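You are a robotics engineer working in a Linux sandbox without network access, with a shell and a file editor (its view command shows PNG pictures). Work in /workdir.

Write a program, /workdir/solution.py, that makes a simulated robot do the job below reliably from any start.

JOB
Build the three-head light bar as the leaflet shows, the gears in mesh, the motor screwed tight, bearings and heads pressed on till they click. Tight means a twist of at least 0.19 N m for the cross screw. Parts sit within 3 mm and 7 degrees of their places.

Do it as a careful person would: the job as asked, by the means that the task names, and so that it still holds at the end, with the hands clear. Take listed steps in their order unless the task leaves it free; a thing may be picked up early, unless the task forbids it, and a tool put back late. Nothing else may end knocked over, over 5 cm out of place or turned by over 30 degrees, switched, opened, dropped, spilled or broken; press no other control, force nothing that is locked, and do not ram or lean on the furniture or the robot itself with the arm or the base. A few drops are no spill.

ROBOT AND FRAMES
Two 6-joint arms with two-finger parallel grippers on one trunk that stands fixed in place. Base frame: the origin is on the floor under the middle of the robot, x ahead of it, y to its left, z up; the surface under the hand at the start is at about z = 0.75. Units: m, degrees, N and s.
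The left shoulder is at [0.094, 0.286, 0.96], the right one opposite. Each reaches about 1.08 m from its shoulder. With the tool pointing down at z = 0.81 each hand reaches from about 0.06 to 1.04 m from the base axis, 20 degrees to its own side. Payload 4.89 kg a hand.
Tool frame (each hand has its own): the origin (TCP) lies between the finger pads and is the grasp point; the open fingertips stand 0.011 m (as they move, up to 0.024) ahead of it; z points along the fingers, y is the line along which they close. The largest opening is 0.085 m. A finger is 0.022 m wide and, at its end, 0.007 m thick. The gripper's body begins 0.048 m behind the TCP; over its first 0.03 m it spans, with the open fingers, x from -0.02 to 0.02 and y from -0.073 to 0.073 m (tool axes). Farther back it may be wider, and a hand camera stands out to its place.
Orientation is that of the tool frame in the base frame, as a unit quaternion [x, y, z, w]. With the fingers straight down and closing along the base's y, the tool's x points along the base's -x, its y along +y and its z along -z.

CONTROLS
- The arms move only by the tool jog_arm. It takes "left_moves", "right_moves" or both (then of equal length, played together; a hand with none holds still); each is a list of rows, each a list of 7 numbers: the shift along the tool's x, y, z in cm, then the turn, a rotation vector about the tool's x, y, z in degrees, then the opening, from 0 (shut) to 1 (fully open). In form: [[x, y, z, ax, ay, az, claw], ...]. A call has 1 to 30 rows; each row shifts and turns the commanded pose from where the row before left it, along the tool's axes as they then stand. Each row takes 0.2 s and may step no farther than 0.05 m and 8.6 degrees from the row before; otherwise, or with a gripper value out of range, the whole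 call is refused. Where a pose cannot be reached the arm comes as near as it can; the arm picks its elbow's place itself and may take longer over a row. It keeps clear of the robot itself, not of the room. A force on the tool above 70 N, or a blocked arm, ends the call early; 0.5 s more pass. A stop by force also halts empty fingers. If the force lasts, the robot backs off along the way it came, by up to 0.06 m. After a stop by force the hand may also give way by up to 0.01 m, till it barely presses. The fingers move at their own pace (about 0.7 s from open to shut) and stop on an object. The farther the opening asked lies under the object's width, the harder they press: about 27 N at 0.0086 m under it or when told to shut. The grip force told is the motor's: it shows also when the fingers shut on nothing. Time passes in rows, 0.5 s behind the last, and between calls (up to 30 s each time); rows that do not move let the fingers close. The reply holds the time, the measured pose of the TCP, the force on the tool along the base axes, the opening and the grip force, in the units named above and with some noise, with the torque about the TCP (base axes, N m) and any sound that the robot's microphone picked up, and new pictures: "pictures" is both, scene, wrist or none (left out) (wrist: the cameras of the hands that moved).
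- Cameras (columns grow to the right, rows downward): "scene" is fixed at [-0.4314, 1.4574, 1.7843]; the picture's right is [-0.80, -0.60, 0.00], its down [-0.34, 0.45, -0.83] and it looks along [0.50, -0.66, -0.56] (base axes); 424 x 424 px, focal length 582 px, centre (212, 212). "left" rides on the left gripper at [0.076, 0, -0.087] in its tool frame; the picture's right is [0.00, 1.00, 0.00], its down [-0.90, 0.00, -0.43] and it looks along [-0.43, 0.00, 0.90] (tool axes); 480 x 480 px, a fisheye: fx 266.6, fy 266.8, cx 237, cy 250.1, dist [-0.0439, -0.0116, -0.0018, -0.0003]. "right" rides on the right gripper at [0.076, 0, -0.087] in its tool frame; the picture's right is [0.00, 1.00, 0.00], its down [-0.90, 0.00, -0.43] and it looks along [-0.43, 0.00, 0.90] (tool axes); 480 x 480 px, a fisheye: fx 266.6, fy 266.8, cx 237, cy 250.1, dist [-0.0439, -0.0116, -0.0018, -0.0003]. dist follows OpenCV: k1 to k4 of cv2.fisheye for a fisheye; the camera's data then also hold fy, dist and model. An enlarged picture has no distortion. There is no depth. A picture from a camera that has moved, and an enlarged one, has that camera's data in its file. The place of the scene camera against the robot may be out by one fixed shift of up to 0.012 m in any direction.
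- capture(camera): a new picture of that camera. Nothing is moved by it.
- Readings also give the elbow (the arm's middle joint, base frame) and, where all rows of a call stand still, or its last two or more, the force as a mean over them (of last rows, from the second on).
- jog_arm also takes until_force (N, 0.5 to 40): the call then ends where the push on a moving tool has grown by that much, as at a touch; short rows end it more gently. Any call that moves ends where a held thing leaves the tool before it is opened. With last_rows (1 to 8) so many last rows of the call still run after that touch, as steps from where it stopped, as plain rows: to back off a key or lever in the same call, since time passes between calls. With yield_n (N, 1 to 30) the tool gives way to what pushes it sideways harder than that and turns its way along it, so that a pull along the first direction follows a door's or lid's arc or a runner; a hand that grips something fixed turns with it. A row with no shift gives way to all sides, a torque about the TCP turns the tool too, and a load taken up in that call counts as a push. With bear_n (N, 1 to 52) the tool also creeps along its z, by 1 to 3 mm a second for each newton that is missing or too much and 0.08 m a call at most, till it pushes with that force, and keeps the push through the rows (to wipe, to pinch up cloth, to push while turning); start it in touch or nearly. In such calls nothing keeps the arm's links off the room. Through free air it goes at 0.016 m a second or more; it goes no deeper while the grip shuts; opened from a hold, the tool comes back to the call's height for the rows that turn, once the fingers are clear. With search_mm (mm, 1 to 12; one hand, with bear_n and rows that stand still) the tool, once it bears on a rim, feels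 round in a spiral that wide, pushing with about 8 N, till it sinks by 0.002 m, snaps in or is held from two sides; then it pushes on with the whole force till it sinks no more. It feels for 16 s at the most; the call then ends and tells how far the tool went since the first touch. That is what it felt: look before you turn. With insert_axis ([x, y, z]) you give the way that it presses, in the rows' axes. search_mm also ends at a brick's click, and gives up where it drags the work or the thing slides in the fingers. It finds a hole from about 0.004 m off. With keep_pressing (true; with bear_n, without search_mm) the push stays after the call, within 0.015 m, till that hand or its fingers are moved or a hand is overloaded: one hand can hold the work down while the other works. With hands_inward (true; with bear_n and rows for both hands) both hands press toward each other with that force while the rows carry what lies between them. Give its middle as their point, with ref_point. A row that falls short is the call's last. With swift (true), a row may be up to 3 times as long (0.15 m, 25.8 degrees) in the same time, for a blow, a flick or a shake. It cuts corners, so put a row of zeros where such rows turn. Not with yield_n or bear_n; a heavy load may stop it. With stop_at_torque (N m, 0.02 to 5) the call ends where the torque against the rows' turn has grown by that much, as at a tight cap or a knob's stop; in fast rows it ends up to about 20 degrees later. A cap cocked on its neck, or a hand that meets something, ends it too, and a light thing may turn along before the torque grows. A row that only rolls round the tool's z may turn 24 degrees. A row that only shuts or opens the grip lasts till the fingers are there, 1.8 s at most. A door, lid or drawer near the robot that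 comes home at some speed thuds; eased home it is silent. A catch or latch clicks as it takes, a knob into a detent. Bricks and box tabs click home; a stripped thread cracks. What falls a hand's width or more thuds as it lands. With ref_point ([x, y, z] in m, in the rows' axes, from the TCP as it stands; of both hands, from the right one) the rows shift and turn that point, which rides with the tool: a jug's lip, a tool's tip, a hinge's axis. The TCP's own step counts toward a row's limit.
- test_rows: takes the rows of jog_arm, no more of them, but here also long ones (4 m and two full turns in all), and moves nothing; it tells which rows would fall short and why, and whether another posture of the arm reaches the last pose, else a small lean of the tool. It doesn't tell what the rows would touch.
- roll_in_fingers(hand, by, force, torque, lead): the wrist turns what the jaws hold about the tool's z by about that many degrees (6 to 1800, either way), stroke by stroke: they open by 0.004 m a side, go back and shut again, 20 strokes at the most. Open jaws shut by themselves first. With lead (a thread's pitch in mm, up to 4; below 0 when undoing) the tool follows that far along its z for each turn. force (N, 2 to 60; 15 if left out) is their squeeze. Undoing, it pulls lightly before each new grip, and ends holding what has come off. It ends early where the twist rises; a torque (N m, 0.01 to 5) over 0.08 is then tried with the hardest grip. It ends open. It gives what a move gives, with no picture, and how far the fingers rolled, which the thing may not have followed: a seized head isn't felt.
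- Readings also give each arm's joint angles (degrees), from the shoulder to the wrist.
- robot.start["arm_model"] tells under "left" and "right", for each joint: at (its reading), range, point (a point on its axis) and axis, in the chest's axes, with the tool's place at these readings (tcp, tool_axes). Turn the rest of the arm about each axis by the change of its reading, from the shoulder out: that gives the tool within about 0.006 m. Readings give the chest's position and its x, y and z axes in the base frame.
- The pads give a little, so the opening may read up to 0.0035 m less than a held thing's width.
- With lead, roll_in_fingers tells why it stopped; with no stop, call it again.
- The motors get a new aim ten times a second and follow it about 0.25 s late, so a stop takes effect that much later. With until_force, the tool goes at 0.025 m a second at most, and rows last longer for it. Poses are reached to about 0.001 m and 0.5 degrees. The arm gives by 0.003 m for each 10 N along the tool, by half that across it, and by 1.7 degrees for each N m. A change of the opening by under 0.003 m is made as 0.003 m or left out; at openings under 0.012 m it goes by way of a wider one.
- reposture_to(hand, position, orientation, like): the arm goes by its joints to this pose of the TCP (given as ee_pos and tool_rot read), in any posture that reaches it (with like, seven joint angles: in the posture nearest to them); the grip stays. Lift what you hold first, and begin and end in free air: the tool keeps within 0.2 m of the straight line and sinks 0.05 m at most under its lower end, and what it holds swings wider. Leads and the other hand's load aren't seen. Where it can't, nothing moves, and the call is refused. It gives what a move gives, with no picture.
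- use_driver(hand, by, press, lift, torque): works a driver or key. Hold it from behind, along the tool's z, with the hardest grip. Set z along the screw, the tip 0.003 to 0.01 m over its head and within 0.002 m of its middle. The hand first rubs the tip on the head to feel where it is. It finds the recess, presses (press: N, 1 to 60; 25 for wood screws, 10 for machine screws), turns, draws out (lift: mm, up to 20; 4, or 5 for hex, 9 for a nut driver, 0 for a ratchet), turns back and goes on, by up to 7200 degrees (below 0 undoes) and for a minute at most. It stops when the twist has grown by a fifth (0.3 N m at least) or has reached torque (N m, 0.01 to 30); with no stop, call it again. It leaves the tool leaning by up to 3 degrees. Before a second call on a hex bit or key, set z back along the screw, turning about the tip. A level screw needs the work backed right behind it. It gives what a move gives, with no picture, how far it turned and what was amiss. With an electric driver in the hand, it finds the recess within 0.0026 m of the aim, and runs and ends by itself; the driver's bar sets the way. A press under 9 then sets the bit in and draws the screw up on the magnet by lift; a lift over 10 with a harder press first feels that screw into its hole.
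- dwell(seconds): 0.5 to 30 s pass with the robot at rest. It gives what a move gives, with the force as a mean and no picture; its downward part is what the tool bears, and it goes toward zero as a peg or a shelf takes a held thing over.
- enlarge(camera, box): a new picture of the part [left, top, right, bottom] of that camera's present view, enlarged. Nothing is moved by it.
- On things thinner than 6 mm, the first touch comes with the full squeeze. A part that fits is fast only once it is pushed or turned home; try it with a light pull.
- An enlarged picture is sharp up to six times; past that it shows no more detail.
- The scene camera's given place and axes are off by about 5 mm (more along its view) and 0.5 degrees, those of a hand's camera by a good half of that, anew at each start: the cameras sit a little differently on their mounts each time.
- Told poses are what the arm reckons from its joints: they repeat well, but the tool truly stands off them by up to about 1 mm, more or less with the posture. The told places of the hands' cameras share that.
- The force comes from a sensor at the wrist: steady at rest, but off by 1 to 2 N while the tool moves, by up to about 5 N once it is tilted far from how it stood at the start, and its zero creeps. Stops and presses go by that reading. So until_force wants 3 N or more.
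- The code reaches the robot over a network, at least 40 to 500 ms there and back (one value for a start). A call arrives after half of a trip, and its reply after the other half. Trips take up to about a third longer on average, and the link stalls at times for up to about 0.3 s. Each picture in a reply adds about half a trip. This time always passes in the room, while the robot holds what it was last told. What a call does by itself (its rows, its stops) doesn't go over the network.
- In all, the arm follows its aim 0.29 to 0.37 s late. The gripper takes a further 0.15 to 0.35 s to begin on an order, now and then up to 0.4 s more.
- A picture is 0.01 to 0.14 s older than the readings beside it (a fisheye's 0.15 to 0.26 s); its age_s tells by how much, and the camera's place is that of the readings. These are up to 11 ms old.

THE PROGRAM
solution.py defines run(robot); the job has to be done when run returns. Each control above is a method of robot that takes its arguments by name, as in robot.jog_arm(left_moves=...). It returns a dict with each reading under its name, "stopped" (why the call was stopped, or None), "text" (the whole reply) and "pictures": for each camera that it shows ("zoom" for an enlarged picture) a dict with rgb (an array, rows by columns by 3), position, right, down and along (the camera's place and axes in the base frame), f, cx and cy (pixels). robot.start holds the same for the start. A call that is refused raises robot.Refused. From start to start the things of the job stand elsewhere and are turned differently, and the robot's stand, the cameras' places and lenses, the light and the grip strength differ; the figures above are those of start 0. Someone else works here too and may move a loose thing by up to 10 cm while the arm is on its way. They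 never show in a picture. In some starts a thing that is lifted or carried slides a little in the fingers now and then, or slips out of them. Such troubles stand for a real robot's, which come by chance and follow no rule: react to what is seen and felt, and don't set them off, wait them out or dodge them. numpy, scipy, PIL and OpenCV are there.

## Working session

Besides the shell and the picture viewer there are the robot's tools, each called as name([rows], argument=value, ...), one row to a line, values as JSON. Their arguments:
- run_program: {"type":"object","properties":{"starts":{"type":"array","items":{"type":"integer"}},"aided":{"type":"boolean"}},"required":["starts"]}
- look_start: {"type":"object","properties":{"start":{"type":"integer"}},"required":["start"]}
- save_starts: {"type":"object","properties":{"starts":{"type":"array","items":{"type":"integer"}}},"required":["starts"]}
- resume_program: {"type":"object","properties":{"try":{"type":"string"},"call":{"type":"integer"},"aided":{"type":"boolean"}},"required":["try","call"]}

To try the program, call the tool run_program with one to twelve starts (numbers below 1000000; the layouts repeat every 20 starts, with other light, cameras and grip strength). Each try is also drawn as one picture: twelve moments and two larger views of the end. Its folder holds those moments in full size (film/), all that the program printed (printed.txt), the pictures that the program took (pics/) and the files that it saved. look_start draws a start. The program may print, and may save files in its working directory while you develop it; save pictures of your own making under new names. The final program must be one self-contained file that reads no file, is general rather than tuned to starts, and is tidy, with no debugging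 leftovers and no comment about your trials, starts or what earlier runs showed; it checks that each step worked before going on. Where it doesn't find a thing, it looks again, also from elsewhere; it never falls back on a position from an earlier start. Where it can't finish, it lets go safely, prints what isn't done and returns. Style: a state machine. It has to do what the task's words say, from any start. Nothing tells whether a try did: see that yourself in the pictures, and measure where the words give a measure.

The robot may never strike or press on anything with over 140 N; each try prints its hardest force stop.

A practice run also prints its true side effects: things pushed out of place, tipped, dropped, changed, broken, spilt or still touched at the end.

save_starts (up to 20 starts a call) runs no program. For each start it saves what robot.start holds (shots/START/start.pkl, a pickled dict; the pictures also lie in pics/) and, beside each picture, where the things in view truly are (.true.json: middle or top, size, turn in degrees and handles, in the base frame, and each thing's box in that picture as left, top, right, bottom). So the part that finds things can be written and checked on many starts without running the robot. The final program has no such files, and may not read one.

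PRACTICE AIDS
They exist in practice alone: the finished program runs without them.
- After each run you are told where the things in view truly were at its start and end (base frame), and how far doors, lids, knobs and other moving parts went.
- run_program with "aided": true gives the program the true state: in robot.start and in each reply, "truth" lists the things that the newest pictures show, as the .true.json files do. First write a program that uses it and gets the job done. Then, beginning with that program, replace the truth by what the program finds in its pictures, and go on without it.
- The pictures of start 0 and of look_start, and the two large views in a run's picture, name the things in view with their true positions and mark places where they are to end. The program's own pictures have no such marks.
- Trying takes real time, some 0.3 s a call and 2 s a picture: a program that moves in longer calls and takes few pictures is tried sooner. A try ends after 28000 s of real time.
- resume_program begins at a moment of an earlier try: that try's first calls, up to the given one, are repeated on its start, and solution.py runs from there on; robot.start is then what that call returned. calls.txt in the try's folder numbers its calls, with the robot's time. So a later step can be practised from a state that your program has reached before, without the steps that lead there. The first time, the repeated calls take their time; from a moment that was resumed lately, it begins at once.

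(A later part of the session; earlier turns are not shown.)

View /workdir/runs/031_start72/film.png

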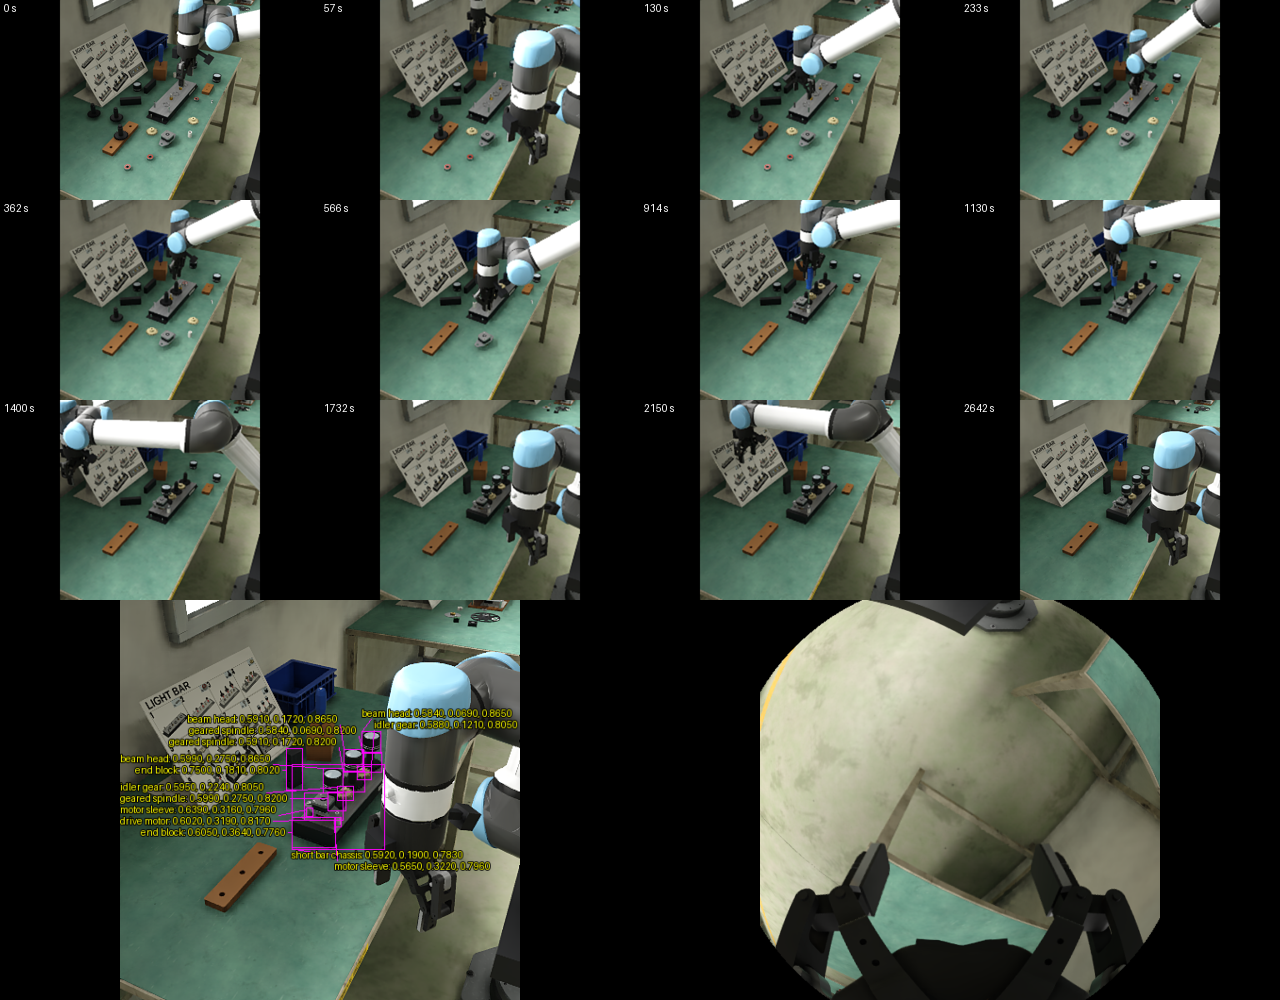

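```bash
cd /workdir; cmp solution.py tmp/final_031.py && echo same; wc -l solution.py; cat src/40_survey*
```

```text
same
2001 solution.py


# ---------------------------------------------------------------------------------------------
# Finding the things on the bench
# ---------------------------------------------------------------------------------------------

CELL = 2 * MM
PART, WOOD, PLASTIC = range(3)


@dataclass(eq=False)
class Kind:
    name: str
    shape: Shape
    count: int
    period: float           # the turn in degrees after which it looks the same; 0 if it is round
    stuff: int
    level: float            # height of the face that shows most from above, mm
    colour: tuple           # of that face: lightness, redness and blueness against the bench
    rests: tuple = ()       # (pitch, roll) of the ways it can lie when fallen, the handiest first


chassis = Kind("chassis", CHASSIS, 1, 180, PART, 30, (0.15, 0.33, 0.13))
spindle = Kind("spindle", SPINDLE, 3, 360 / 22, PART, 20, (-1.05, 0.28, 0.12), ((21, 0), (113, 0)))
long_rack = Kind("spindle rack", LONG_RACK, 1, 180, WOOD, 16, (-0.1, 0.68, -0.34))
stand = Kind("driver stand", STAND, 1, 180, WOOD, 70, (0.0, 0.68, -0.32))
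motor = Kind("motor", MOTOR, 1, 180, PART, 24, (0.06, 0.3, 0.12), ((0, 24), (90, 0)))
block = Kind("end block", BLOCK, 2, 180, PART, 36, (-0.65, 0.3, 0.13), ((90, 0), (0, 90), (180, 0)))
head = Kind("head", HEAD, 3, 0, PART, 39, (0.2, 0.24, 0.15), ((90, 0), (180, 0)))
idler = Kind("idler", IDLER, 2, 20, PART, 8, (0.27, 0.36, -0.1), ((50, 0), (143, 0), (180, 0), (90, 0)))
bearing = Kind("bearing", BEARING, 3, 0, PART, 12, (-0.3, 0.57, 0.07), ((90, 0),))
sleeve = Kind("sleeve", SLEEVE, 2, 0, PART, 24, (0.18, 0.32, 0.08), ((90, 0),))
screw = Kind("screw", SCREW, 2, 0, PART, 17, (0.04, 0.24, 0.08), ((79, 0), (180, 0)))
short_rack = Kind("screw rack", SHORT_RACK, 1, 180, WOOD, 16, (-0.1, 0.63, -0.32))
driver = Kind("driver", DRIVER, 1, 60, PLASTIC, 150, (-0.6, -0.05, 0.85), ((0, 88),))
unknown = Kind("unknown thing", SCREW, 0, 0, PART, 0, ())
SOUGHT = (spindle, long_rack, stand, motor, block, head, idler, bearing, sleeve, screw, short_rack)
RACK_LIFT = 6 * MM      # a spindle stands that much higher in its rack


@dataclass(eq=False)
class Thing:
    kind: Kind
    frame: np.ndarray
    shape: Shape = None

    def __post_init__(self):
        self.shape = self.shape or self.kind.shape

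    @property
    def solids(self):
        return self.shape.at(self.frame)

    @property
    def middle(self):
        return carry(self.frame, self.shape.middle)

    @property
    def top(self):
        return carry(self.frame, self.shape.corners)[:, 2].max()

    @property
    def floor(self):
        return max(carry(self.frame, self.shape.corners)[:, 2].min(), BENCH_Z)

    @property
    def fallen(self):
        return tilt_of(self.frame) > 10 or self.floor > BENCH_Z + 0.01


def is_green(rgb):
    red, green, blue = np.moveaxis(rgb, 2, 0)
    return (green > 1.22 * red) & (green > 1.03 * blue) & (green > 45)


def colours(view):
    """Lightness, redness and blueness of each pixel, as logarithms against the bench near it."""
    rgb = view.smooth(0.7) + 4
    bench = is_green(rgb) & (view.hidden == 0)
    if bench.sum() < 100:
        return np.zeros_like(rgb)
    rgb = np.log(rgb / np.median(rgb[bench], axis=0))
    weight = bench.astype(np.float32)
    nearby = cv2.GaussianBlur(rgb * weight[..., None], (0, 0), 25)
    rgb -= nearby / (cv2.GaussianBlur(weight, (0, 0), 25)[..., None] + 0.02)
    return rgb @ np.float32([[0, 1, 0], [1, -1, -1], [0, 0, 1]])


def ramp(values, zero, one):
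    return np.clip((values - zero) / (one - zero), 0, 1)


def level_grid(low, high, step):
    xs, ys = np.meshgrid(np.arange(low[0], high[0], step), np.arange(low[1], high[1], step), indexing="ij")
    return np.dstack([xs, ys, np.full(xs.shape, BENCH_Z)])


def bench_extent(views):
    """The corners of the largest green patch at the bench's height."""
    grid = level_grid((0, -1.2), (1.4, 1.2), 4 * MM)
    green = np.maximum.reduce([sample(np.uint8(is_green(view.smooth(1.0) + 1)), view.project(grid), cv2.INTER_NEAREST)
                               for view in views])
    labels, _ = ndimage.label(cv2.morphologyEx(green, cv2.MORPH_OPEN, np.ones((5, 5))))
    patch = grid[labels == 1 + np.bincount(labels.ravel())[1:].argmax(), :2]
    return patch.min(0), patch.max(0)


def footprint(shape, yaw):
    """Weights for the inside of a shape seen from above, and for a band round it."""
    fine, half = 4, int(shape.radius / CELL) + 6
    size = (2 * half + 1) * fine
    mask = np.zeros((size, size), np.uint8)
    for corners in shape.at(pose(yaw=yaw)):
        cv2.fillConvexPoly(mask, cv2.convexHull(np.int32(corners[:, 1::-1] / CELL * fine + size / 2)), 1)
    gap = cv2.distanceTransform(1 - mask, cv2.DIST_L2, 3) * CELL / fine
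    parts = [cv2.resize(np.float32(part), None, fx=1 / fine, fy=1 / fine, interpolation=cv2.INTER_AREA)
             for part in (mask, (gap > 1.5 * MM) & (gap < 8 * MM))]
    return [part / part.sum() for part in parts]


class Survey:
    """Wide views of the bench, merged into maps at any height. What is explained is left out."""

    def __init__(self, views, low, high):
        self.views = views
        self.grid = level_grid(low - 0.02, high + 0.02, CELL)
        self.layers = []
        for view in views:
            colour = colours(view)
            _, red, blue = np.moveaxis(colour, 2, 0)
            wood, plastic = ramp(red, 0.42, 0.55) * ramp(blue, -0.1, -0.2), ramp(blue, 0.3, 0.5)
            part = ramp(red, 0.07, 0.2) * (1 - cv2.dilate(wood + plastic, np.ones((3, 3))))
            self.layers.append((np.dstack([part, wood, plastic]), colour, self.bench_mask(view, red < 0.1)))

    def bench_mask(self, view, green):
        """The part of a picture that the bench's top takes up: the hull of its green."""
        cells = sample(np.uint8(green & is_green(view.smooth(0.7))), view.project(self.grid), cv2.INTER_NEAREST)
        cells = cv2.findNonZero(cv2.morphologyEx(cells, cv2.MORPH_OPEN, np.ones((9, 9))))
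        mask = np.zeros_like(view.hidden)
        if cells is not None:
            columns, rows = cv2.convexHull(cells)[:, 0].T
            corners = self.grid[rows, columns]
            rim = np.linspace(corners, np.roll(corners, -1, 0), 30, axis=1).reshape(-1, 3)
            cv2.fillPoly(mask, [np.int32(view.project(rim).round())], 1)
        return cv2.erode(mask, np.ones((3, 3)))

    def explain(self, thing):
        self.views = [view.without(thing.solids) for view in self.views]
        return thing

    def nearest_views(self, frame):
        return sorted(self.views, key=lambda view: apart(view.frame, frame))[:3]

    def merged(self, level, stuff):
        """Maps of how much each cell looks like that stuff, of its colour and of how well it is seen.
        A view counts little where wood hides a part or a part hides wood."""
        total = np.zeros(self.grid.shape[:2] + (5,), np.float32)
        for view, (stuffs, colour, on_bench) in zip(self.views, self.layers):
            under = (view.eye[:2] - self.grid[0, 0, :2]) / CELL
            near = tuple(slice(max(0, int(at - 125)), int(at + 125)) for at in under)
            points = self.grid[near] + level * UP
            pixels = view.project(points)
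            free = on_bench * (1 - cv2.dilate(view.hidden, np.ones((7, 7), np.uint8)))
            shares = sample(stuffs, pixels)
            other = (shares.max(2) - shares[..., stuff]) * (stuff != PLASTIC)
            weight = (sample(free, pixels, cv2.INTER_NEAREST) * (1.1 - other)
                      * np.exp(-((points - view.eye)[..., :2] ** 2).sum(2) / 0.12 ** 2))
            values = np.dstack([shares[..., stuff], sample(colour, pixels), np.ones(weight.shape)])
            total[near] += weight[..., None] * values
        mean = total / (total[..., 4:] + 0.005)
        return mean[..., 0], mean[..., 1:4], mean[..., 4]

    def candidates(self, kind):
        """The frames at which outline and colour fit an upright thing of that kind, the best first."""
        share, colour, seen = self.merged(kind.level * MM, kind.stuff)
        best, yaws = np.zeros_like(share), np.zeros_like(share)
        for yaw in np.arange(0, 180, np.degrees(5 * MM / kind.shape.radius)) if kind.period == 180 else [0]:
            inside, band = footprint(kind.shape, yaw)
            score = cv2.filter2D(share - 0.5 * seen, -1, inside - band, borderType=cv2.BORDER_CONSTANT)
            yaws[score > best] = yaw
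            best = np.maximum(best, score)
        found = []
        for cell in zip(*np.nonzero((best > 0.3) & (best == ndimage.maximum_filter(best, 9)))):
            inside, _ = footprint(kind.shape, yaws[cell])
            cells = (np.indices(inside.shape).transpose(1, 2, 0) - len(inside) // 2 + cell)[..., ::-1]
            tint = np.tensordot(inside, sample(colour, cells), 2) / ((inside * sample(seen, cells)).sum() + 0.01)
            score = best[cell] - 0.1 * length((tint - kind.colour) / (0.2, 0.1, 0.07))
            if score > (0.3 if kind.stuff == WOOD else 0.42):
                found.append((score, pose(self.grid[cell], yaws[cell])))
        frames = []
        for _, frame in sorted(found, key=lambda entry: -entry[0]):
            if all(apart(frame, other) > min(kind.shape.radius, 0.025) for other in frames):
                frames.append(frame)
        return frames

    def find(self, kind, count, places=None):
        """Up to so many upright things of a kind: anywhere, or only at the given places."""
        frames = [frame for frame in (self.candidates(kind) if count > 0 else [])
                  if places is None or any(apart(frame, place) < 8 * MM for place in places)]
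        if kind is stand:       # its sides show and blur its outline
            frames = [best_slide(self.nearest_views(frame), STAND, [frame @ pose(yaw=yaw) for yaw in range(0, 180, 5)],
                                 0.025 * LEVEL) for frame in frames[:count]]
        fits = [fit_pose(self.nearest_views(frame), kind.shape, frame, (1.5, 1.5, 0.01),
                         (0.01, 0.01, 3 if kind.period == 180 else 0.01), reach=max(3 * MM, 0.08 * kind.shape.radius))
                for frame in frames[:count]]
        things = [self.explain(Thing(kind, fit.frame)) for fit in fits]
        if kind is stand and things and self.holds_driver(things[0].frame):
            things.append(self.explain(Thing(driver, things[0].frame)))
        return things

    def find_chassis(self, known):
        """The chassis' frame or None. The marks on the plate tell which end is which."""
        shape = known.shape if known else CHASSIS
        plate, fittings = Shape(shape.solids, marks=shape.marks[:1]), Shape(shape.solids, marks=shape.marks[1:])
        fits = []
        found = [frame @ pose((x, 0, 0)) for frame in self.candidates(chassis)[:1] for x in (0, -0.03, 0.03)]
        for frame in ([known.frame] if known else []) + found:
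            views = self.nearest_views(frame)
            frame = slide(views[:1], plate, frame, 0.025 * LEVEL)[1]
            fits.append(fit_pose(views, plate, frame, (5, 5, 0.01), (0.01, 0.01, 2), reach=5 * MM))
        if not fits or (fit := best_fit(fits)).match < 0.1:
            return None
        views, ways = self.nearest_views(fit.frame), (fit.frame, fit.frame @ pose(yaw=180))
        return max(ways, key=lambda way: slide(views, fittings, way, 4 * MM * LEVEL)[0])

    def holds_driver(self, frame):
        """Whether the handle's blue shows over the stand that has this frame."""
        axis = carry(frame, np.outer(np.arange(100, 170, 5) * MM, UP))
        return np.median([sample(colours(view), view.project(axis))[:, 2] for view in self.nearest_views(frame)]) > 0.4

    def clutter(self):
        """All that is still unexplained: points on the large patches, and the small ones as things. A large
        patch is taken to rise away from the robot as the leaflet does, and a blue one to be as high as a bin."""
        part, wood, plastic = (self.merged(8 * MM, stuff)[0] for stuff in (PART, WOOD, PLASTIC))
        blue = cv2.morphologyEx(np.uint8(plastic > 0.5), cv2.MORPH_OPEN, np.ones((25, 25)))
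        blue = cv2.dilate(blue, np.ones((15, 15)))
        taken = cv2.morphologyEx(np.uint8(part + wood + plastic > 0.53), cv2.MORPH_OPEN, np.ones((3, 3))) | blue
        labels, count = ndimage.label(taken)
        large, small = [], []
        for patch in (labels == label for label in range(1, count + 1)):
            size = np.sqrt(patch.sum()) * CELL
            if size > 0.1:
                height = np.minimum(0.16 * blue + 1.9 * CELL * np.cumsum(patch, axis=0) + 0.015, 0.29)
                patch[::2] = patch[:, ::2] = False
                large.append(self.grid[patch] + height[patch, None] * UP)
            else:
                middle = self.grid[patch].mean(0)
                outline = (self.grid[patch] - middle)[ConvexHull(self.grid[patch, :2]).vertices]
                solid = np.vstack([outline, outline + min(size, 0.06) * UP])
                small.append(Thing(unknown, pose(middle), Shape([solid])))
        return large, small


class Bench:
    """What is known of the things on the bench. The work is the chassis with all that is built on."""

    def __init__(self, views):
        self.low, self.high = bench_extent(views)
        self.work = None
        self.built = []
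        self.loose = []
        self.clutter = []
        self.failed_grips = []      # frames of the hand, not to be tried again

    def all(self, kind):
        return [thing for thing in self.loose if thing.kind is kind]

    def missing(self, kind):
        return kind.count - self.built.count(kind) - len(self.all(kind))

    def recognise(self, views):
        low, high = bench_extent(views)
        self.low, self.high = np.maximum(self.low, low), np.minimum(self.high, high)
        survey = Survey(views, self.low, self.high)
        frame = survey.find_chassis(self.work)
        if frame is None:
            raise Trouble("the chassis is not in sight")
        if self.built:
            frame = min((frame, frame @ pose(yaw=180)), key=lambda way: differ(way, self.work.frame))
        if self.work is None:
            self.work = Thing(chassis, frame)
        elif differ(frame, self.work.frame) > 5 * MM:
            self.work.frame = frame
        survey.explain(self.work)
        places = {kind: [thing.frame for thing in self.all(kind)] for kind in SOUGHT}
        self.loose = [thing for kind in SOUGHT for thing in survey.find(kind, len(places[kind]), places[kind])]
        for kind in SOUGHT:
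            self.loose += survey.find(kind, self.missing(kind))
        for rack, thing in itertools.product(self.all(long_rack), self.all(spindle)):
            if (np.abs(carry(inverse(rack.frame), thing.middle)) < LONG_RACK.corners.max(0))[:2].all():
                thing.frame = shifted(thing.frame, RACK_LIFT * UP)
        self.clutter, unexplained = survey.clutter()
        self.loose += unexplained

    def obstacles(self, but=None):
        things = [thing for thing in (self.work, *self.loose) if thing and thing is not but]
        points = [carry(thing.frame, thing.shape.points) for thing in things]
        return np.vstack([np.zeros((0, 3)), *self.clutter, *points])

    def strays(self, view, near):
        """Unexplained things that a wide view shows near a frame."""
        survey = Survey([view], self.low, self.high)
        for thing in (self.work, *self.loose):
            survey.explain(thing)
        known = cKDTree(self.obstacles()[:, :2])
        return [thing for thing in survey.clutter()[1] if apart(thing.frame, near) < 0.09
                and thing.shape.height > 7 * MM and known.query(thing.middle[:2])[0] > 7 * MM]

    def identify(self, suspect, thing):
        """Puts a thing in the place of the unknown ones that it explains. What it leaves of the suspect stays."""
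        rest = [corner for corner in suspect.solids[0] if length((corner - thing.middle)[:2]) > 2 * thing.shape.reach]
        if suspect in self.loose:
            self.loose.remove(suspect)
            if len(rest) >= 12:
                middle = np.r_[np.mean(rest, axis=0)[:2], BENCH_Z]
                self.loose.append(Thing(unknown, pose(middle), Shape([rest - middle])))
        self.loose = [thing] + [other for other in self.loose
                                if other.kind is not unknown or length(other.middle - thing.middle) > thing.shape.reach]

    def build_in(self, kind, place):
        self.built.append(kind)
        self.work.shape = Shape(self.work.shape.solids + kind.shape.at(place), marks=CHASSIS.marks)
```

```bash
cd /workdir; cat runs/031_start72/printed.txt | tail -40; cat tmp/t62.py
```

```text
done: bearing 1 (it clicked)
done: bearing 2 (it clicked)
done: bearing 3 (it clicked)
done: spindle 1 
done: spindle 2 
done: spindle 3 
done: idler 1 
done: idler 2 
done: sleeve 1 
done: sleeve 2 
align: the left arm stopped: stopped in row 5 (left hand): the held thing left the tool; the commanded pose is now the measured one
done: motor 1 
done: screw 1 
done: screw 2 
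done: screw 1 tight (0.74 N m)
done: screw 2 tight (0.70 N m)
done: driver back in its stand 
done: head 1 (it clicked)
align: the left arm stopped: stopped in row 4 (left hand): the held thing left the tool; the commanded pose is now the measured one
done: head 2 (it clicked)
done: head 3 (it clicked)
done: end block 1 
align: the left arm stopped: stopped in row 6 (left hand): the held thing left the tool; the commanded pose is now the measured one
choose: no end block is in sight
choose: no end block is in sight
choose: no end block is in sight
choose: no end block is in sight
Not done: end block 2
# replays stored searches (case numbers with k0) with the present code
exec(open('/workdir/dev.py').read()); import os,builtins; os.chdir('/workdir/tmp')
_keep={n:globals()[n] for n in('fit_pose','fit_edges')}; _search=Job.search; _choose=Job.choose
exec(open('/workdir/devlog.py').read()); globals().update(_keep); print=builtins.print
_CTX['robot']=None; cases=load('cases.pkl'); _ff=find_fallen; out=[]; ims=[]
class Done(Exception): pass
def find_fallen(views,kind,spot,span):
    f=_ff(views,kind,spot,span); out.append((f,views,spot[2])); return f
for i in map(int,sys.argv[2:]):
    c=cases[i]; job=_U(open(f"/workdir/runs/{c['run']}/state_{c['call']:04d}_search.pkl",'rb')).load(); job.bench.failed_grips=[]
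    sets=[x for x in cases if (x['run'],x['call'])==(c['run'],c['call'])][:int(os.environ.get('N',1))+c['k']]; out.clear(); t0=time.time()
    def look(thing,reach=None):
        if not sets: raise Done
        x=sets.pop(0); vs=[]
        if x['k']<c['k']: return []
        known=[s for o in job.bench.loose if o.kind is not unknown for s in o.solids]
        for v in rec(x['run'],x['n'])['views']:
            arm=min(job.arms,key=lambda a:differ(View.told_frame(v.picture)@a.mount_error,v.frame))
            vs.append(View(v.picture,v.frame).without(hand_shape(.085).at(View.told_frame(v.picture)@inverse(arm.mount))[:-2]).without(known))
        return vs
    job.look_round=look
    if os.environ.get('KIND'): job.step.kind=globals()[os.environ['KIND']]
    try: _search(job)
    except Done: pass
    k=job.step.kind; W=inverse(job.bench.work.frame)
    print(i,c['step'],'old',c['old'],'|',*(f"z{(z-.75)*1000:.0f} m{f.match:.2f}"+(f" t{tilt_of(f.frame):.0f} {(carry(W@f.frame,k.shape.middle)*1000).round().astype(int)}" if f.match>.33 else '')+';' for f,_,z in out),f'{time.time()-t0:.0f}s',[round(u.shape.reach*1000) for u in job.bench.all(unknown)],flush=True)
    del job.look_round; _P(open(f'found{i}.pkl','wb')).dump(job)
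    try:
        s=_choose(job); g=job.grasp; print('    ->',s.name,job.find_grasp.__name__,g.arm.side,f'merit{g.merit:.1f} w{g.width*1000:.0f} slack{g.slack*1000} tilt{tilt_of(g.frame):.0f} yaw{yaw_of(g.frame):.0f}')
        if g.rest is not None: g.arm.load=g.thing; job.bench.loose.remove(g.thing); g.arm.held=inverse(g.frame)@g.thing.frame; g.arm.width=g.width; r=resting_pose(job.bench,g.arm,g.arm,g.rest); print('       rest tilt',round(tilt_of(g.rest)),'hand',round(tilt_of(r)))
    except Trouble as e: print('    ->',e)
    f,views,_=max(out,key=lambda o:o[0].match); ims+=[label(overlay(v,k.shape,f.frame),f'{i} {f.match:.2f}') for v in views]
sheet(ims,6,out=f'/workdir/tmp/{sys.argv[1]}.png',size=320)
```

```bash
cd /workdir; grep -n "def \|^class " src/70_job* ; sed -n '/^def find_fallen/,/^class /p' src/70_job*; sed -n '/    def survey/,/    def approach/p' src/70_job* | head -220; sed -n '/    def recover/,$p' src/70_job*; cat dev.py
```

```text
10:def convinces(fit, kind):
15:def spin_range(kind):
19:def slide_and_spin(views, kind, frame, ranges):
25:def locate(view, kind, frame):
37:def right_way_up(view, frame):
47:def leanings(kind):
56:def find_fallen(views, kind, spot, span):
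60:    def guesses(ways, yaw_step, count):
66:    def refine(frame):
72:    def rock(frame):
77:    def evidence(fit):
85:def find_near_place(views, kind, site):
91:def fit_with_mount(views, thing):
95:    def arrange(step):
103:def shows(views, thing):
109:def fit_driver(view, frame, shift_mm, turn_deg, pivot):
115:def look_at_load(arm):
134:def look_at_support(arm, thing, point, margin):
156:class Job:
157:    def __init__(self, robot):
174:    def step(self):
178:    def handling(self):
182:    def site(self):
186:    def end_site(self):
191:    def clicked(self):
194:    def arms_near(self, frame):
197:    def run(self):
212:    def step_done(self, remark=""):
221:    def part_done(self):
227:    def travel(self, goal):
230:    def use(self, arm):
240:    def let_go(self, rise):
248:    def survey(self):
268:    def calibrate(self):
292:    def look_round(self, thing, reach=None):
308:    def search(self):
327:    def inspect(self):
341:    def choose(self):
371:    def fetch(self):
412:    def set_down(self):
429:    def hover(self):
437:    def align(self):
441:    def seat(self):
445:        def too_high(by):
466:    def press(self):
471:        def tips_over_home():
489:    def check(self):
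500:    def tip(self):
505:    def screw_top(self):
509:    def drive(self):
518:        def at_screw(tip, height, turn=0):
549:    def tighten(self):
572:    def stow(self):
579:        def over_hole(gap, turn):
583:        def depth():
612:    def recover(self):
633:    def review(self):
647:    def give_up(self):
659:def run(robot):
def find_fallen(views, kind, spot, span):
    """Tries a kind standing, lying and leaning, at every yaw, on a floor within the span round a spot."""
    shape, blanked = kind.shape, [view.blanked() for view in views]

    def guesses(ways, yaw_step, count):
        frames = [lying(shape, spot, pose(yaw=yaw, pitch=pitch, roll=roll)) for pitch, roll in ways
                  for yaw in (range(0, 360, yaw_step) if kind.period == 180 or pitch % 180 or roll else [0])]
        found = sorted((slide(blanked, shape, frame, span * LEVEL) for frame in frames), key=lambda guess: -guess[0])
        return [frame for _, frame in found[:count]]

    def refine(frame):
        frames = [nudged(frame, np.radians([0, 0, 0, 0, 0, turn]), shape.middle) for turn in range(-4, 5, 2)]
        frame = best_slide(views, shape, frames, 4 * MM * LEVEL)
        frame = slide_and_spin(views, kind, frame, 3 * MM * LEVEL) if 0 < kind.period < 90 else frame
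        return fit_pose(views, shape, frame, (2, 2, 1), (3, 3, 8), reach=3 * MM)

    def rock(frame):
        frames = [nudged(frame, np.radians([0, 0, 0, *tilt, 0]), shape.middle)
                  for tilt in itertools.product((0, -5, 5), repeat=2)]
        return refine(best_slide(views, shape, frames, 5 * MM * np.eye(3)))

    def evidence(fit):
        return fit.match + 0.1 * slide(views, shape, fit.frame, 0.5 * MM * LEVEL)[0]

    frames = [frame for rest in ((0, 0), *kind.rests) for frame in guesses([rest], 10, 4)]
    fits = sorted(map(refine, frames + guesses(leanings(kind), 20, 6)), key=evidence)[-3:]
    return max(fits + [rock(fit.frame) for fit in fits], key=evidence)


def find_near_place(views, kind, site):
    """Fits a part that has come to stand on the chassis at or over its place."""
    frame = slide_and_spin(views, kind, shifted(site, 0.01 * UP), np.diag([9, 9, 13]) * MM)
    return fit_pose(views, kind.shape, frame, (2, 2, 2), (6, 6, spin_range(kind)), reach=4 * MM)


def fit_with_mount(views, thing):
    """Fits a thing together with the error of the camera's mount, which all the views share."""
    cameras = [view.frame for view in views]

    def arrange(step):
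        return nudged(thing.frame, step[:6]), [camera @ nudged(np.eye(4), step[6:]) for camera in cameras]

    spread = np.array([8, 8, 0.4, 0.2, 0.2, 20, 3, 3, 3, 8, 8, 8]) * MM
    fit = fit_edges(views, thing.shape, arrange, spread, np.geomspace(9 * MM, 0.4 * MM, 8))
    return fit, nudged(np.eye(4), fit.step[6:])


def shows(views, thing):
    """Whether the views show the thing where it should be."""
    fit = fit_pose(views, thing.shape, thing.frame, (1, 1, 0.5), (0.5, 0.5, spin_range(thing.kind)))
    return fit.match > 0.35 and differ(fit.frame, thing.frame, 0) < 3 * MM


def fit_driver(view, frame, shift_mm, turn_deg, pivot):
    """Fits the driver's handle, whose flats may face any way."""
    return best_fit(fit_pose([view], DRIVER, frame @ pose(yaw=spin), shift_mm, (*turn_deg, 8), 6 * MM, pivot)
                    for spin in (0, -20, 20))


def look_at_load(arm):
    """Measures how the thing sits in the fingers: as it was taken, or slid and swung between them."""
    kind, held = arm.load.kind, arm.held
    view = arm.close_view(carry(arm.frame @ held, kind.shape.corners), 0.012)
    view.frame = inverse(arm.frame) @ view.frame
    up = arm.frame[2, :3]
    slid = slide([view], kind.shape, shifted(held, -3 * MM * up), [12 * MM * up, (0.5 * MM, 0, 0)])[1]
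    if kind is driver:
        fit, loose = (fit_driver(view, frame, (1, 0.7, 2), (1, 3), inverse(held)[:3, 3]) for frame in (held, slid))
    else:
        fit = fit_pose([view], kind.shape, held, (1, 1, 0.3), (0.3, 0.3, spin_range(kind)))
        loose = fit_pose([view], kind.shape, slid, (0.7, 0.7, 2), (1, 2, spin_range(kind)))
    if loose.match > fit.match + 0.12:
        fit = loose
    if fit.match < FAIR_MATCH:
        raise Trouble(f"the {kind.name} does not sit in the fingers as it should")
    arm.held = fit.frame


def look_at_support(arm, thing, point, margin):
    """Measures anew where the chassis or the stand is, most exactly at a point of it."""
    view = arm.close_view(carry(thing.frame, point), margin)
    if arm.load:
        view = view.without(arm.load.shape.at(arm.frame @ arm.held))
    fit = fit_pose([view], thing.shape, thing.frame, (1.5, 1.5, 0.7), (0.01, 0.01, 0.3), pivot=point)
    if fit.match < 0.65:
        frame = slide([view], thing.shape, thing.frame, 0.012 * LEVEL)[1]
        moved = fit_pose([view], thing.shape, frame, (3, 3, 0.5), (0.01, 0.01, 2), reach=4 * MM, pivot=point)
        fit = moved if moved.match > fit.match + 0.1 else fit
    if fit.match < GOOD_MATCH:
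        raise Trouble(f"the {thing.kind.name} is not where it was")
    thing.frame = fit.frame


# ---------------------------------------------------------------------------------------------
# The job, as a state machine: each method does one state's work and returns the next state
# ---------------------------------------------------------------------------------------------

SETBACKS_PER_STEP = 12


class Job:
    def survey(self):
        """Looks down on the bench from a grid of places, which moves with each setback."""
        bench, shift = self.bench, 0.025 * ((self.setbacks + 1) % 3 - 1)
        middle = (bench.low[1] + bench.high[1]) / 2
        for arm in sorted(self.arms, key=lambda arm: (bool(arm.load), arm is not self.arm)):
            self.use(arm)
            arm.opening, height = (0, 0.41) if arm.load else (WIDEST, 0.255)
            self.views[arm] = []
            for row, out in enumerate((0.1, 0.3, 0.5)):
                for ahead in (0.06, 0.24, 0.42)[::(-1) ** row]:
                    spot = np.array([bench.low[0] + ahead - abs(shift), middle + out * np.sign(arm.base[1]) + shift])
                    spot = spot - CAMERA_AT[:2] - arm.base[:2]
                    frame = pose((*arm.base[:2] + unit(spot) * np.clip(length(spot), 0.3, 0.83), BENCH_Z + height))
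                    if arm.posture(frame):
                        self.travel(frame)
                        self.views[arm].append(arm.wide_view())
        bench.recognise(sum(self.views.values(), []))
        self.searched = False
        return State.CHOOSE if self.calibrated else State.CALIBRATE

    def calibrate(self):
        """Finds how each camera sits on its hand, by looking at the chassis with the hand turned three ways."""
        work = self.bench.work
        nearer, farther = self.arms_near(work.frame)
        for arm in (farther, nearer):
            self.use(arm)
            end = min((work.frame @ pose((x, 0, 0)) for x in (-0.125, 0.125)), key=arm.range_to)
            views = []
            for spot, turn in ((end, -105), (end, 0), (end, 105), (work.frame, 50)):
                frame = pose((*spot[:2, 3], work.top + 0.06), arm.bearing_to(spot) + turn)
                if arm.clearance(frame, WIDEST, self.bench.obstacles()) > 0.015:
                    self.travel(frame)
                    views.append(arm.close_view(spot[:3, 3] + 0.035 * UP - 0.02 * frame[:3, 0], 0.08))
            fit, correction = fit_with_mount(views, work)
            if len(views) >= 3 and fit.match > 0.55:
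                arm.mount_error, work.frame = arm.mount_error @ correction, fit.frame
                for view in self.views[arm]:
                    view.frame = view.frame @ correction
            elif arm is nearer:
                raise Trouble("the chassis does not look as it should")
        self.calibrated = True
        self.bench.recognise(sum(self.views.values(), []))
        return State.CHOOSE

    def look_round(self, thing, reach=None):
        """Close views of a thing from three sides, with the other known things left out."""
        obstacles, choices = self.bench.obstacles(), []
        for arm, height in itertools.product(self.arms_near(thing.frame), (0.1, 0.14, 0.18, 0.22)):
            spot = pose((*thing.middle[:2], max(BENCH_Z + height, thing.top + 0.06)))
            frames = [spot @ pose(yaw=arm.heading_to(spot) + turn) @ pose((-0.02, 0, 0)) for turn in (-120, 0, 120)]
            choices.append((arm, [frame for frame in frames if arm.clearance(frame, WIDEST, obstacles) > 0.015]))
        arm, frames = max(choices, key=lambda choice: len(choice[1]))
        self.use(arm)
        arm.opening, views = WIDEST, []
        known = [solid for other in self.bench.loose if other.kind is not unknown for solid in other.solids]
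        for frame in frames:
            self.travel(frame)
            views.append(arm.close_view(thing.middle, (reach or thing.shape.reach) + 0.018).without(known))
        return views

    def search(self):
        """Looks at the unknown things and then along the chassis, till a missing part is found."""
        bench, kind = self.bench, self.step.kind
        self.searched = True
        suspects = sorted(bench.all(unknown), key=lambda thing: abs(np.log(thing.shape.reach / kind.shape.reach)))[:4]
        disc = Shape([turned(*((56 + kind.shape.reach / MM / 2, z) for z in (0, 1)))])
        patches = [Thing(unknown, bench.work.frame @ pose((x, 0, PLATE_Z)), disc) for x in (-0.12, 0, 0.12)]
        for suspect in suspects + sorted(patches, key=lambda patch: apart(patch.frame, self.site)):
            reach = max(suspect.shape.radius, kind.shape.reach)
            views = self.look_round(suspect, min(reach, 0.08))
            for floor in np.add(BENCH_Z, (PLATE_Z, GEARS_Z, FLANGE_Z)) if suspect in patches else [suspect.floor]:
                higher = [solid for solid in bench.work.solids if solid[:, 2].max() > floor + 5 * MM]
                spot, span = np.r_[suspect.middle[:2], floor], reach - kind.shape.reach / 2 + 6 * MM
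                fit = views and find_fallen([view.without(higher) for view in views], kind, spot, span)
                if fit and convinces(fit, kind):
                    bench.identify(suspect, Thing(kind, fit.frame))
                    return State.CHOOSE
        return State.CHOOSE

    def inspect(self):
        """Sees whether a part that was lost at its place is there: built in, or to be taken up again."""
        kind = self.step.kind
        self.near_place = False
        views = self.look_round(Thing(kind, shifted(self.site, 0.01 * UP)))
        if not views or not convinces(fit := find_near_place(views, kind, self.site), kind):
            return State.CHOOSE
        if differ(fit.frame, self.end_site, 0) < 2 * MM and (self.clicked or kind not in (bearing, head)):
            return self.part_done()
        self.bench.loose.append(Thing(kind, fit.frame))
        return State.CHOOSE

    # -- taking a thing

    def choose(self):
        """Picks the thing for the next step, a fallen one first, and a grip: one to build with, else one
        to move or right it with."""
        bench, kind = self.bench, self.step.kind
        if self.arm.load:
            return self.step.state if self.grasp.rest is None else State.STOW
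        if self.near_place:
            return State.INSPECT
        if bench.missing(kind) > 0 and not self.searched:
            return State.SEARCH
        things = [thing for thing in bench.all(kind) if thing.fallen] or bench.all(kind)
        if not things:
            self.setbacks += 2
            raise Trouble(f"no {kind.name} is in sight")
        things.sort(key=lambda thing: apart(thing.frame, self.site))
        for self.find_grasp in (final_grasp, passing_grasp, tipping_grasp, shifting_grasp):
            arms = [arm for arm in self.arms if self.find_grasp is not final_grasp or can_build(bench, arm, self.step)]
            grasps = [grasp for arm in arms for thing in things if (grasp := self.find_grasp(bench, arm, thing))]
            if grasps:
                self.grasp = max(grasps, key=lambda grasp: grasp.merit - 4 * grasp.arm.range_to(
                    self.site if grasp.rest is None else grasp.frame))
                return State.FETCH
        if bench.failed_grips:
            bench.failed_grips.clear()
            return State.CHOOSE
        if not self.searched:
            things[0].kind = unknown
            return State.SEARCH
        raise Trouble(f"the hands cannot get at the {kind.name}")

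    def fetch(self):
        bench, arm, thing = self.bench, self.grasp.arm, self.grasp.thing
        self.use(arm)
        arm.opening = min(self.grasp.width + 0.03, WIDEST)
        self.travel(look_pose(self.grasp.frame, thing))
        if self.setbacks == 0 and bench.strays(arm.wide_view(), thing.frame):
            raise Trouble(f"something has been moved near the {thing.kind.name}")
        view = arm.close_view(carry(thing.frame, thing.shape.corners), 0.014)
        fit = locate(view.without([solid for other in (bench.work, *bench.loose) for solid in other.solids
                                   if other is not thing and solid[:, 2].max() > thing.top]), thing.kind, thing.frame)
        if fit.match < (FAIR_MATCH if self.searched else GOOD_MATCH):
            if self.setbacks == 0:
                raise Trouble(f"the {thing.kind.name} is not where it was")
            self.setbacks += 1
            thing.kind = unknown
            return State.SEARCH
        thing.frame = right_way_up(view, fit.frame) if thing.kind is block else fit.frame
        grasp = self.find_grasp(bench, arm, thing)
        if grasp is None:
            self.setbacks += 1
            return State.CHOOSE
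        self.grasp = grasp
        if differ(arm.aim, look_pose(grasp.frame, thing)) > 0.05:
            self.travel(look_pose(grasp.frame, thing))
        arm.opening = grasp.width + 2 * grasp.slack
        nearest = carry(inverse(grasp.frame) @ thing.frame, thing.shape.corners)[:, 2].max()
        arm.settle(grasp.frame @ pose((nearest + finger_reach(arm.opening) + 6 * MM) * UP))
        if arm.feel(grasp.frame, 6):
            raise Trouble(f"the fingers met something beside the {thing.kind.name}")
        arm.set_opening(0)
        if abs(arm.width - grasp.width) > 4 * MM:
            raise Trouble(f"the fingers missed the {thing.kind.name}")
        bench.loose.remove(thing)
        arm.load, arm.held, self.retries = thing, inverse(arm.frame) @ thing.frame, 0
        arm.held[1, 3] = (inverse(grasp.frame) @ thing.frame)[1, 3]
        in_stand = thing.kind is driver and tilt_of(thing.frame) < 35
        arm.follow([shifted(arm.aim, 0.09 * thing.frame[:3, 2] if in_stand else 0.03 * UP)], stride=0.015)
        if grasp.rest is None:
            return self.step.state
        return State.STOW if thing.kind is driver and tilt_of(grasp.rest) < 35 else State.SET_DOWN

    def set_down(self):
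        """Puts the held thing on a free spot of the bench."""
        arm, thing = self.arm, self.arm.load
        rest = np.eye(4) if self.grasp.rest is None else self.grasp.rest
        goal = resting_pose(self.bench, arm, self.arms_near(self.site)[0] if tilt_of(rest) < 35 else arm, rest)
        self.travel(shifted(goal, 0.025 * UP))
        arm.feel(shifted(goal, -4 * MM * UP), 3.5)
        arm.follow([arm.frame])
        spot = np.r_[carry(arm.frame @ arm.held, thing.shape.middle)[:2], BENCH_Z]
        thing.frame = lying(thing.shape, spot, goal @ arm.held)
        self.bench.loose.append(thing)
        self.let_go(0.07)
        self.setbacks += 1
        return State.SURVEY if self.grasp.rest is None else State.CHOOSE

    # -- building it in

    def hover(self):
        """Holds the thing over its place and measures both."""
        arm = self.arm
        arm.held = arm.held @ inverse(placing_turn(self.bench, arm, self.step))
        self.travel(self.site @ pose(np.multiply(self.handling.hover, MM)) @ inverse(arm.held))
        look_at_load(arm)
        look_at_support(arm, self.bench.work, self.step.place[:3, 3], 0.075)

    def align(self):
        self.hover()
        return State.SEAT

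    def seat(self):
        """Lowers the part till it rests, and checks by its height that it went in."""
        arm, handling = self.arm, self.handling

        def too_high(by):
            return (arm.frame @ arm.held)[2, 3] - self.site[2, 3] > (handling.proud + by) * MM

        arm.settle(shifted(self.site @ inverse(arm.held), (handling.entry + 4) * MM * UP))
        if not arm.feel(shifted(arm.aim, -(handling.entry + 10) * MM * UP), 5):
            raise Trouble(f"the {self.step.kind.name} met nothing at its place")
        for force in (8, 12):
            if too_high(1.5):
                arm.bear(force)
        if too_high(2.6):
            look_at_load(arm)
        if too_high(2.6):
            arm.feel_round(8, 2.5)
        if too_high(2.6):
            raise Trouble(f"the {self.step.kind.name} does not go in")
        arm.follow([arm.frame])
        if handling.press and not arm.clicks:
            return State.PRESS
        self.let_go(0.06)
        return State.CHECK

    def press(self):
        """Presses on the part's top with the fingertips, ever harder, till it clicks or is home."""
    def recover(self):
        """Draws the hand back. What it still holds is tried again, then put down; else the bench is surveyed anew."""
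        arm = self.arm
        arm.anchor()
        arm.jog([arm.aim] * 4)          # fingers that have lost their load need a moment to shut
        if arm.load and arm.width < 0.5 * self.grasp.width:
            arm.load = None
        if arm.load is None and arm.opening == 0:
            arm.set_opening(arm.width + 0.012)
        if arm.frame[2, 3] < BENCH_Z + 0.28:
            arm.follow([shifted(arm.aim, 0.04 * (UP if arm.load else arm.aim[:3, 2]))], stride=0.01, rest=2)
        if not self.steps:
            return State.GIVE_UP
        if arm.load is None:
            self.near_place |= self.calibrated and self.step.kind is not driver and apart(arm.frame, self.site) < 0.06
            return State.SURVEY
        self.retries += 1
        if arm.load.kind is driver:
            return State.CHOOSE if self.retries % 3 else State.SURVEY
        return State.ALIGN if self.retries < 2 and self.grasp.rest is None else State.SET_DOWN

    def review(self):
        """Takes the hand well clear and sees from there that the topmost parts are still in their places."""
        arm, work = self.arm, self.bench.work
        arm.opening = WIDEST
        self.travel(pose(work.frame[:3, 3] + 0.36 * UP, wrap(yaw_of(work.frame) + 90, 180)))
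        view = arm.close_view(carry(work.frame, work.shape.corners), 0.01)
        for step in (step for step in leaflet_steps() if step.kind in (head, block)):
            part = Thing(step.kind, work.frame @ step.place)
            hiding = [solid for solid in work.solids
                      if solid[:, 2].max() > part.middle[2] and length(solid.mean(0) - part.middle) > 0.01]
            if slide([view.without(hiding)], part.shape, part.frame, 2.5 * MM * LEVEL)[0] < 0.4:
                self.steps.append(step)
        return None

    def give_up(self):
        """Puts away what is still held, at the worst on whatever is under it, and takes the hands away."""
        for self.arm in [arm for arm in self.arms if arm.load]:
            try:
                self.stow() if self.arm.load.kind is driver else self.set_down()
            except (Trouble, self.robot.Refused):
                self.arm.feel(shifted(self.arm.aim, (BENCH_Z - self.arm.aim[2, 3]) * UP), 4)
                self.let_go(0.07)
        self.use(None)
        return None


def run(robot):
    Job(robot).run()
import glob,pickle,json,sys,time
from PIL import Image
for _f in sorted(glob.glob('/workdir/src/[1-8]*.py')): exec(compile(open(_f).read(),_f,'exec'))
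np.set_printoptions(precision=3,suppress=True,linewidth=170)
def load(f): return pickle.load(open(f,'rb'))
def overlay(view,shape,frame,k=2,im=None,gamma=0.7):
    if im is None:
        im=cv2.resize(view.picture['rgb'],None,fx=k,fy=k,interpolation=cv2.INTER_CUBIC); im=(255*(im/255)**gamma).astype(np.uint8)
        c,_=cv2.findContours(cv2.resize(view.hidden,None,fx=k,fy=k),cv2.RETR_LIST,cv2.CHAIN_APPROX_SIMPLE); cv2.drawContours(im,c,-1,(0,200,255),1)
    e=expected_edges(view,shape,frame)
    for p in e.pixels: cv2.circle(im,tuple(np.round(((p+0.5)*k-0.5)*16).astype(int)),12,(255,0,255),-1,cv2.LINE_AA,4)
    return im
def sheet(ims,cols,out='/workdir/tmp/a.png',size=None):
    ims=[cv2.resize(i,(size,size),interpolation=cv2.INTER_AREA) if size else i for i in ims]
    while len(ims)%cols: ims.append(np.zeros_like(ims[0]))
    Image.fromarray(np.vstack([np.hstack(ims[i:i+cols]) for i in range(0,len(ims),cols)])).save(out)
def per_mark(views,shape,frames):
    """median outward offset (mm) of every mark and the outline"""
    for name,sh in [('outline',Shape(shape.solids,shape.outline))]+[(f'r{np.linalg.norm((m.loop-m.loop.mean(0))[0])/MM:.1f} z{m.loop[0,2]/MM:.1f} s{m.side}',Shape(shape.solids,None,[m])) for m in shape.marks]:
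        out=[]
        for v,F in zip(views,frames):
            e=expected_edges(v,sh,F)
            if not len(e.points): out.append('   -   '); continue
            s=v.pixels_per_metre(carry(F,e.points.mean(0))); o,st=find_edges(v.smooth(1),e,max(2,.7*MM*s)); m=st>7
            out.append(f'{np.median(o[m])/s/MM if m.any() else 0:+.2f}/{np.median(st):2.0f}')
        print(f'{name:18s}',' '.join(out))
def vload(f):
    P=load(f if f.endswith('pkl') else f'/workdir/runs/{f}.pkl'); v=View(P,P['frame'])
    if 'hand' in P: v=v.without(hand_shape(P["width"]).at(P["hand"])[:-2])
    return v
def unview(d):
    v=View(d['picture'],d['frame']); v.hidden=np.unpackbits(d['hidden']).reshape(v.size,v.size).copy(); return v
def rec(run,n):
    f=glob.glob(f'/workdir/runs/{run}/{int(n):03d}_*.pkl')[0]; D=load(f); D['name']=f.split('/')[-1][:-4]
    for d in D['views']:
        if isinstance(d['picture'],str): d['picture']=load(f"/workdir/runs/{run}/{d['picture']}"); d['picture']['rgb']=cv2.imdecode(d['picture']['rgb'],1)
    D['views']=[unview(d) for d in D['views']]
    if 'shape' in D: D['shape']=globals()[D['shape']] if isinstance(D['shape'],str) else Shape([np.float64(s) for s in D['shape']],marks=CHASSIS.marks)
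    return D
def truths(run):
    out=[]
    with open(f'/workdir/runs/{run}/truth.pkl','rb') as f:
        while True:
            try: out.append(pickle.load(f))
            except EOFError: return out
def label(im,t): cv2.putText(im,t,(5,22),0,.7,(255,255,0),2); return im
```

```bash
cd /workdir; ls runs/031_start72; grep -n "left the tool" runs/031_start72/calls.txt | cut -c1-200; wc -l runs/031_start72/calls.txt; tail -5 runs/031_start72/calls.txt | cut -c1-200; ls runs/031_start72/pics | tail -5; cat build.sh
```

```text
calls.txt
film
film.png
pics
printed.txt
solution.py
987 runs/031_start72/calls.txt
983 2602.1 s jog_arm
984 2602.3 s enlarge
985 2634.1 s jog_arm
986 2636.4 s jog_arm
987 2641.6 s jog_arm
995_left.png
997_left.json
997_left.png
999_left.json
999_left.png
#!/bin/bash
# build.sh final | dev ['python lines'] | resume statefile ['python lines']
cd /workdir
cat src/[1-8]*.py > solution.py
[ "$1" = final ] && exit
cat devlog.py >> solution.py
if [ "$1" = resume ]; then python3 - "$2" >> solution.py <<'PY'
import sys,zlib,base64,os
f=sys.argv[1]; _,n,name=os.path.basename(f)[:-4].split('_',2)
print('RESUME=',(int(n),name,base64.b64encode(zlib.compress(open(f,'rb').read(),9)).decode()))
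PY
shift; fi
echo "$2" >> solution.py; python3 -m py_compile solution.py; wc -c solution.py
```

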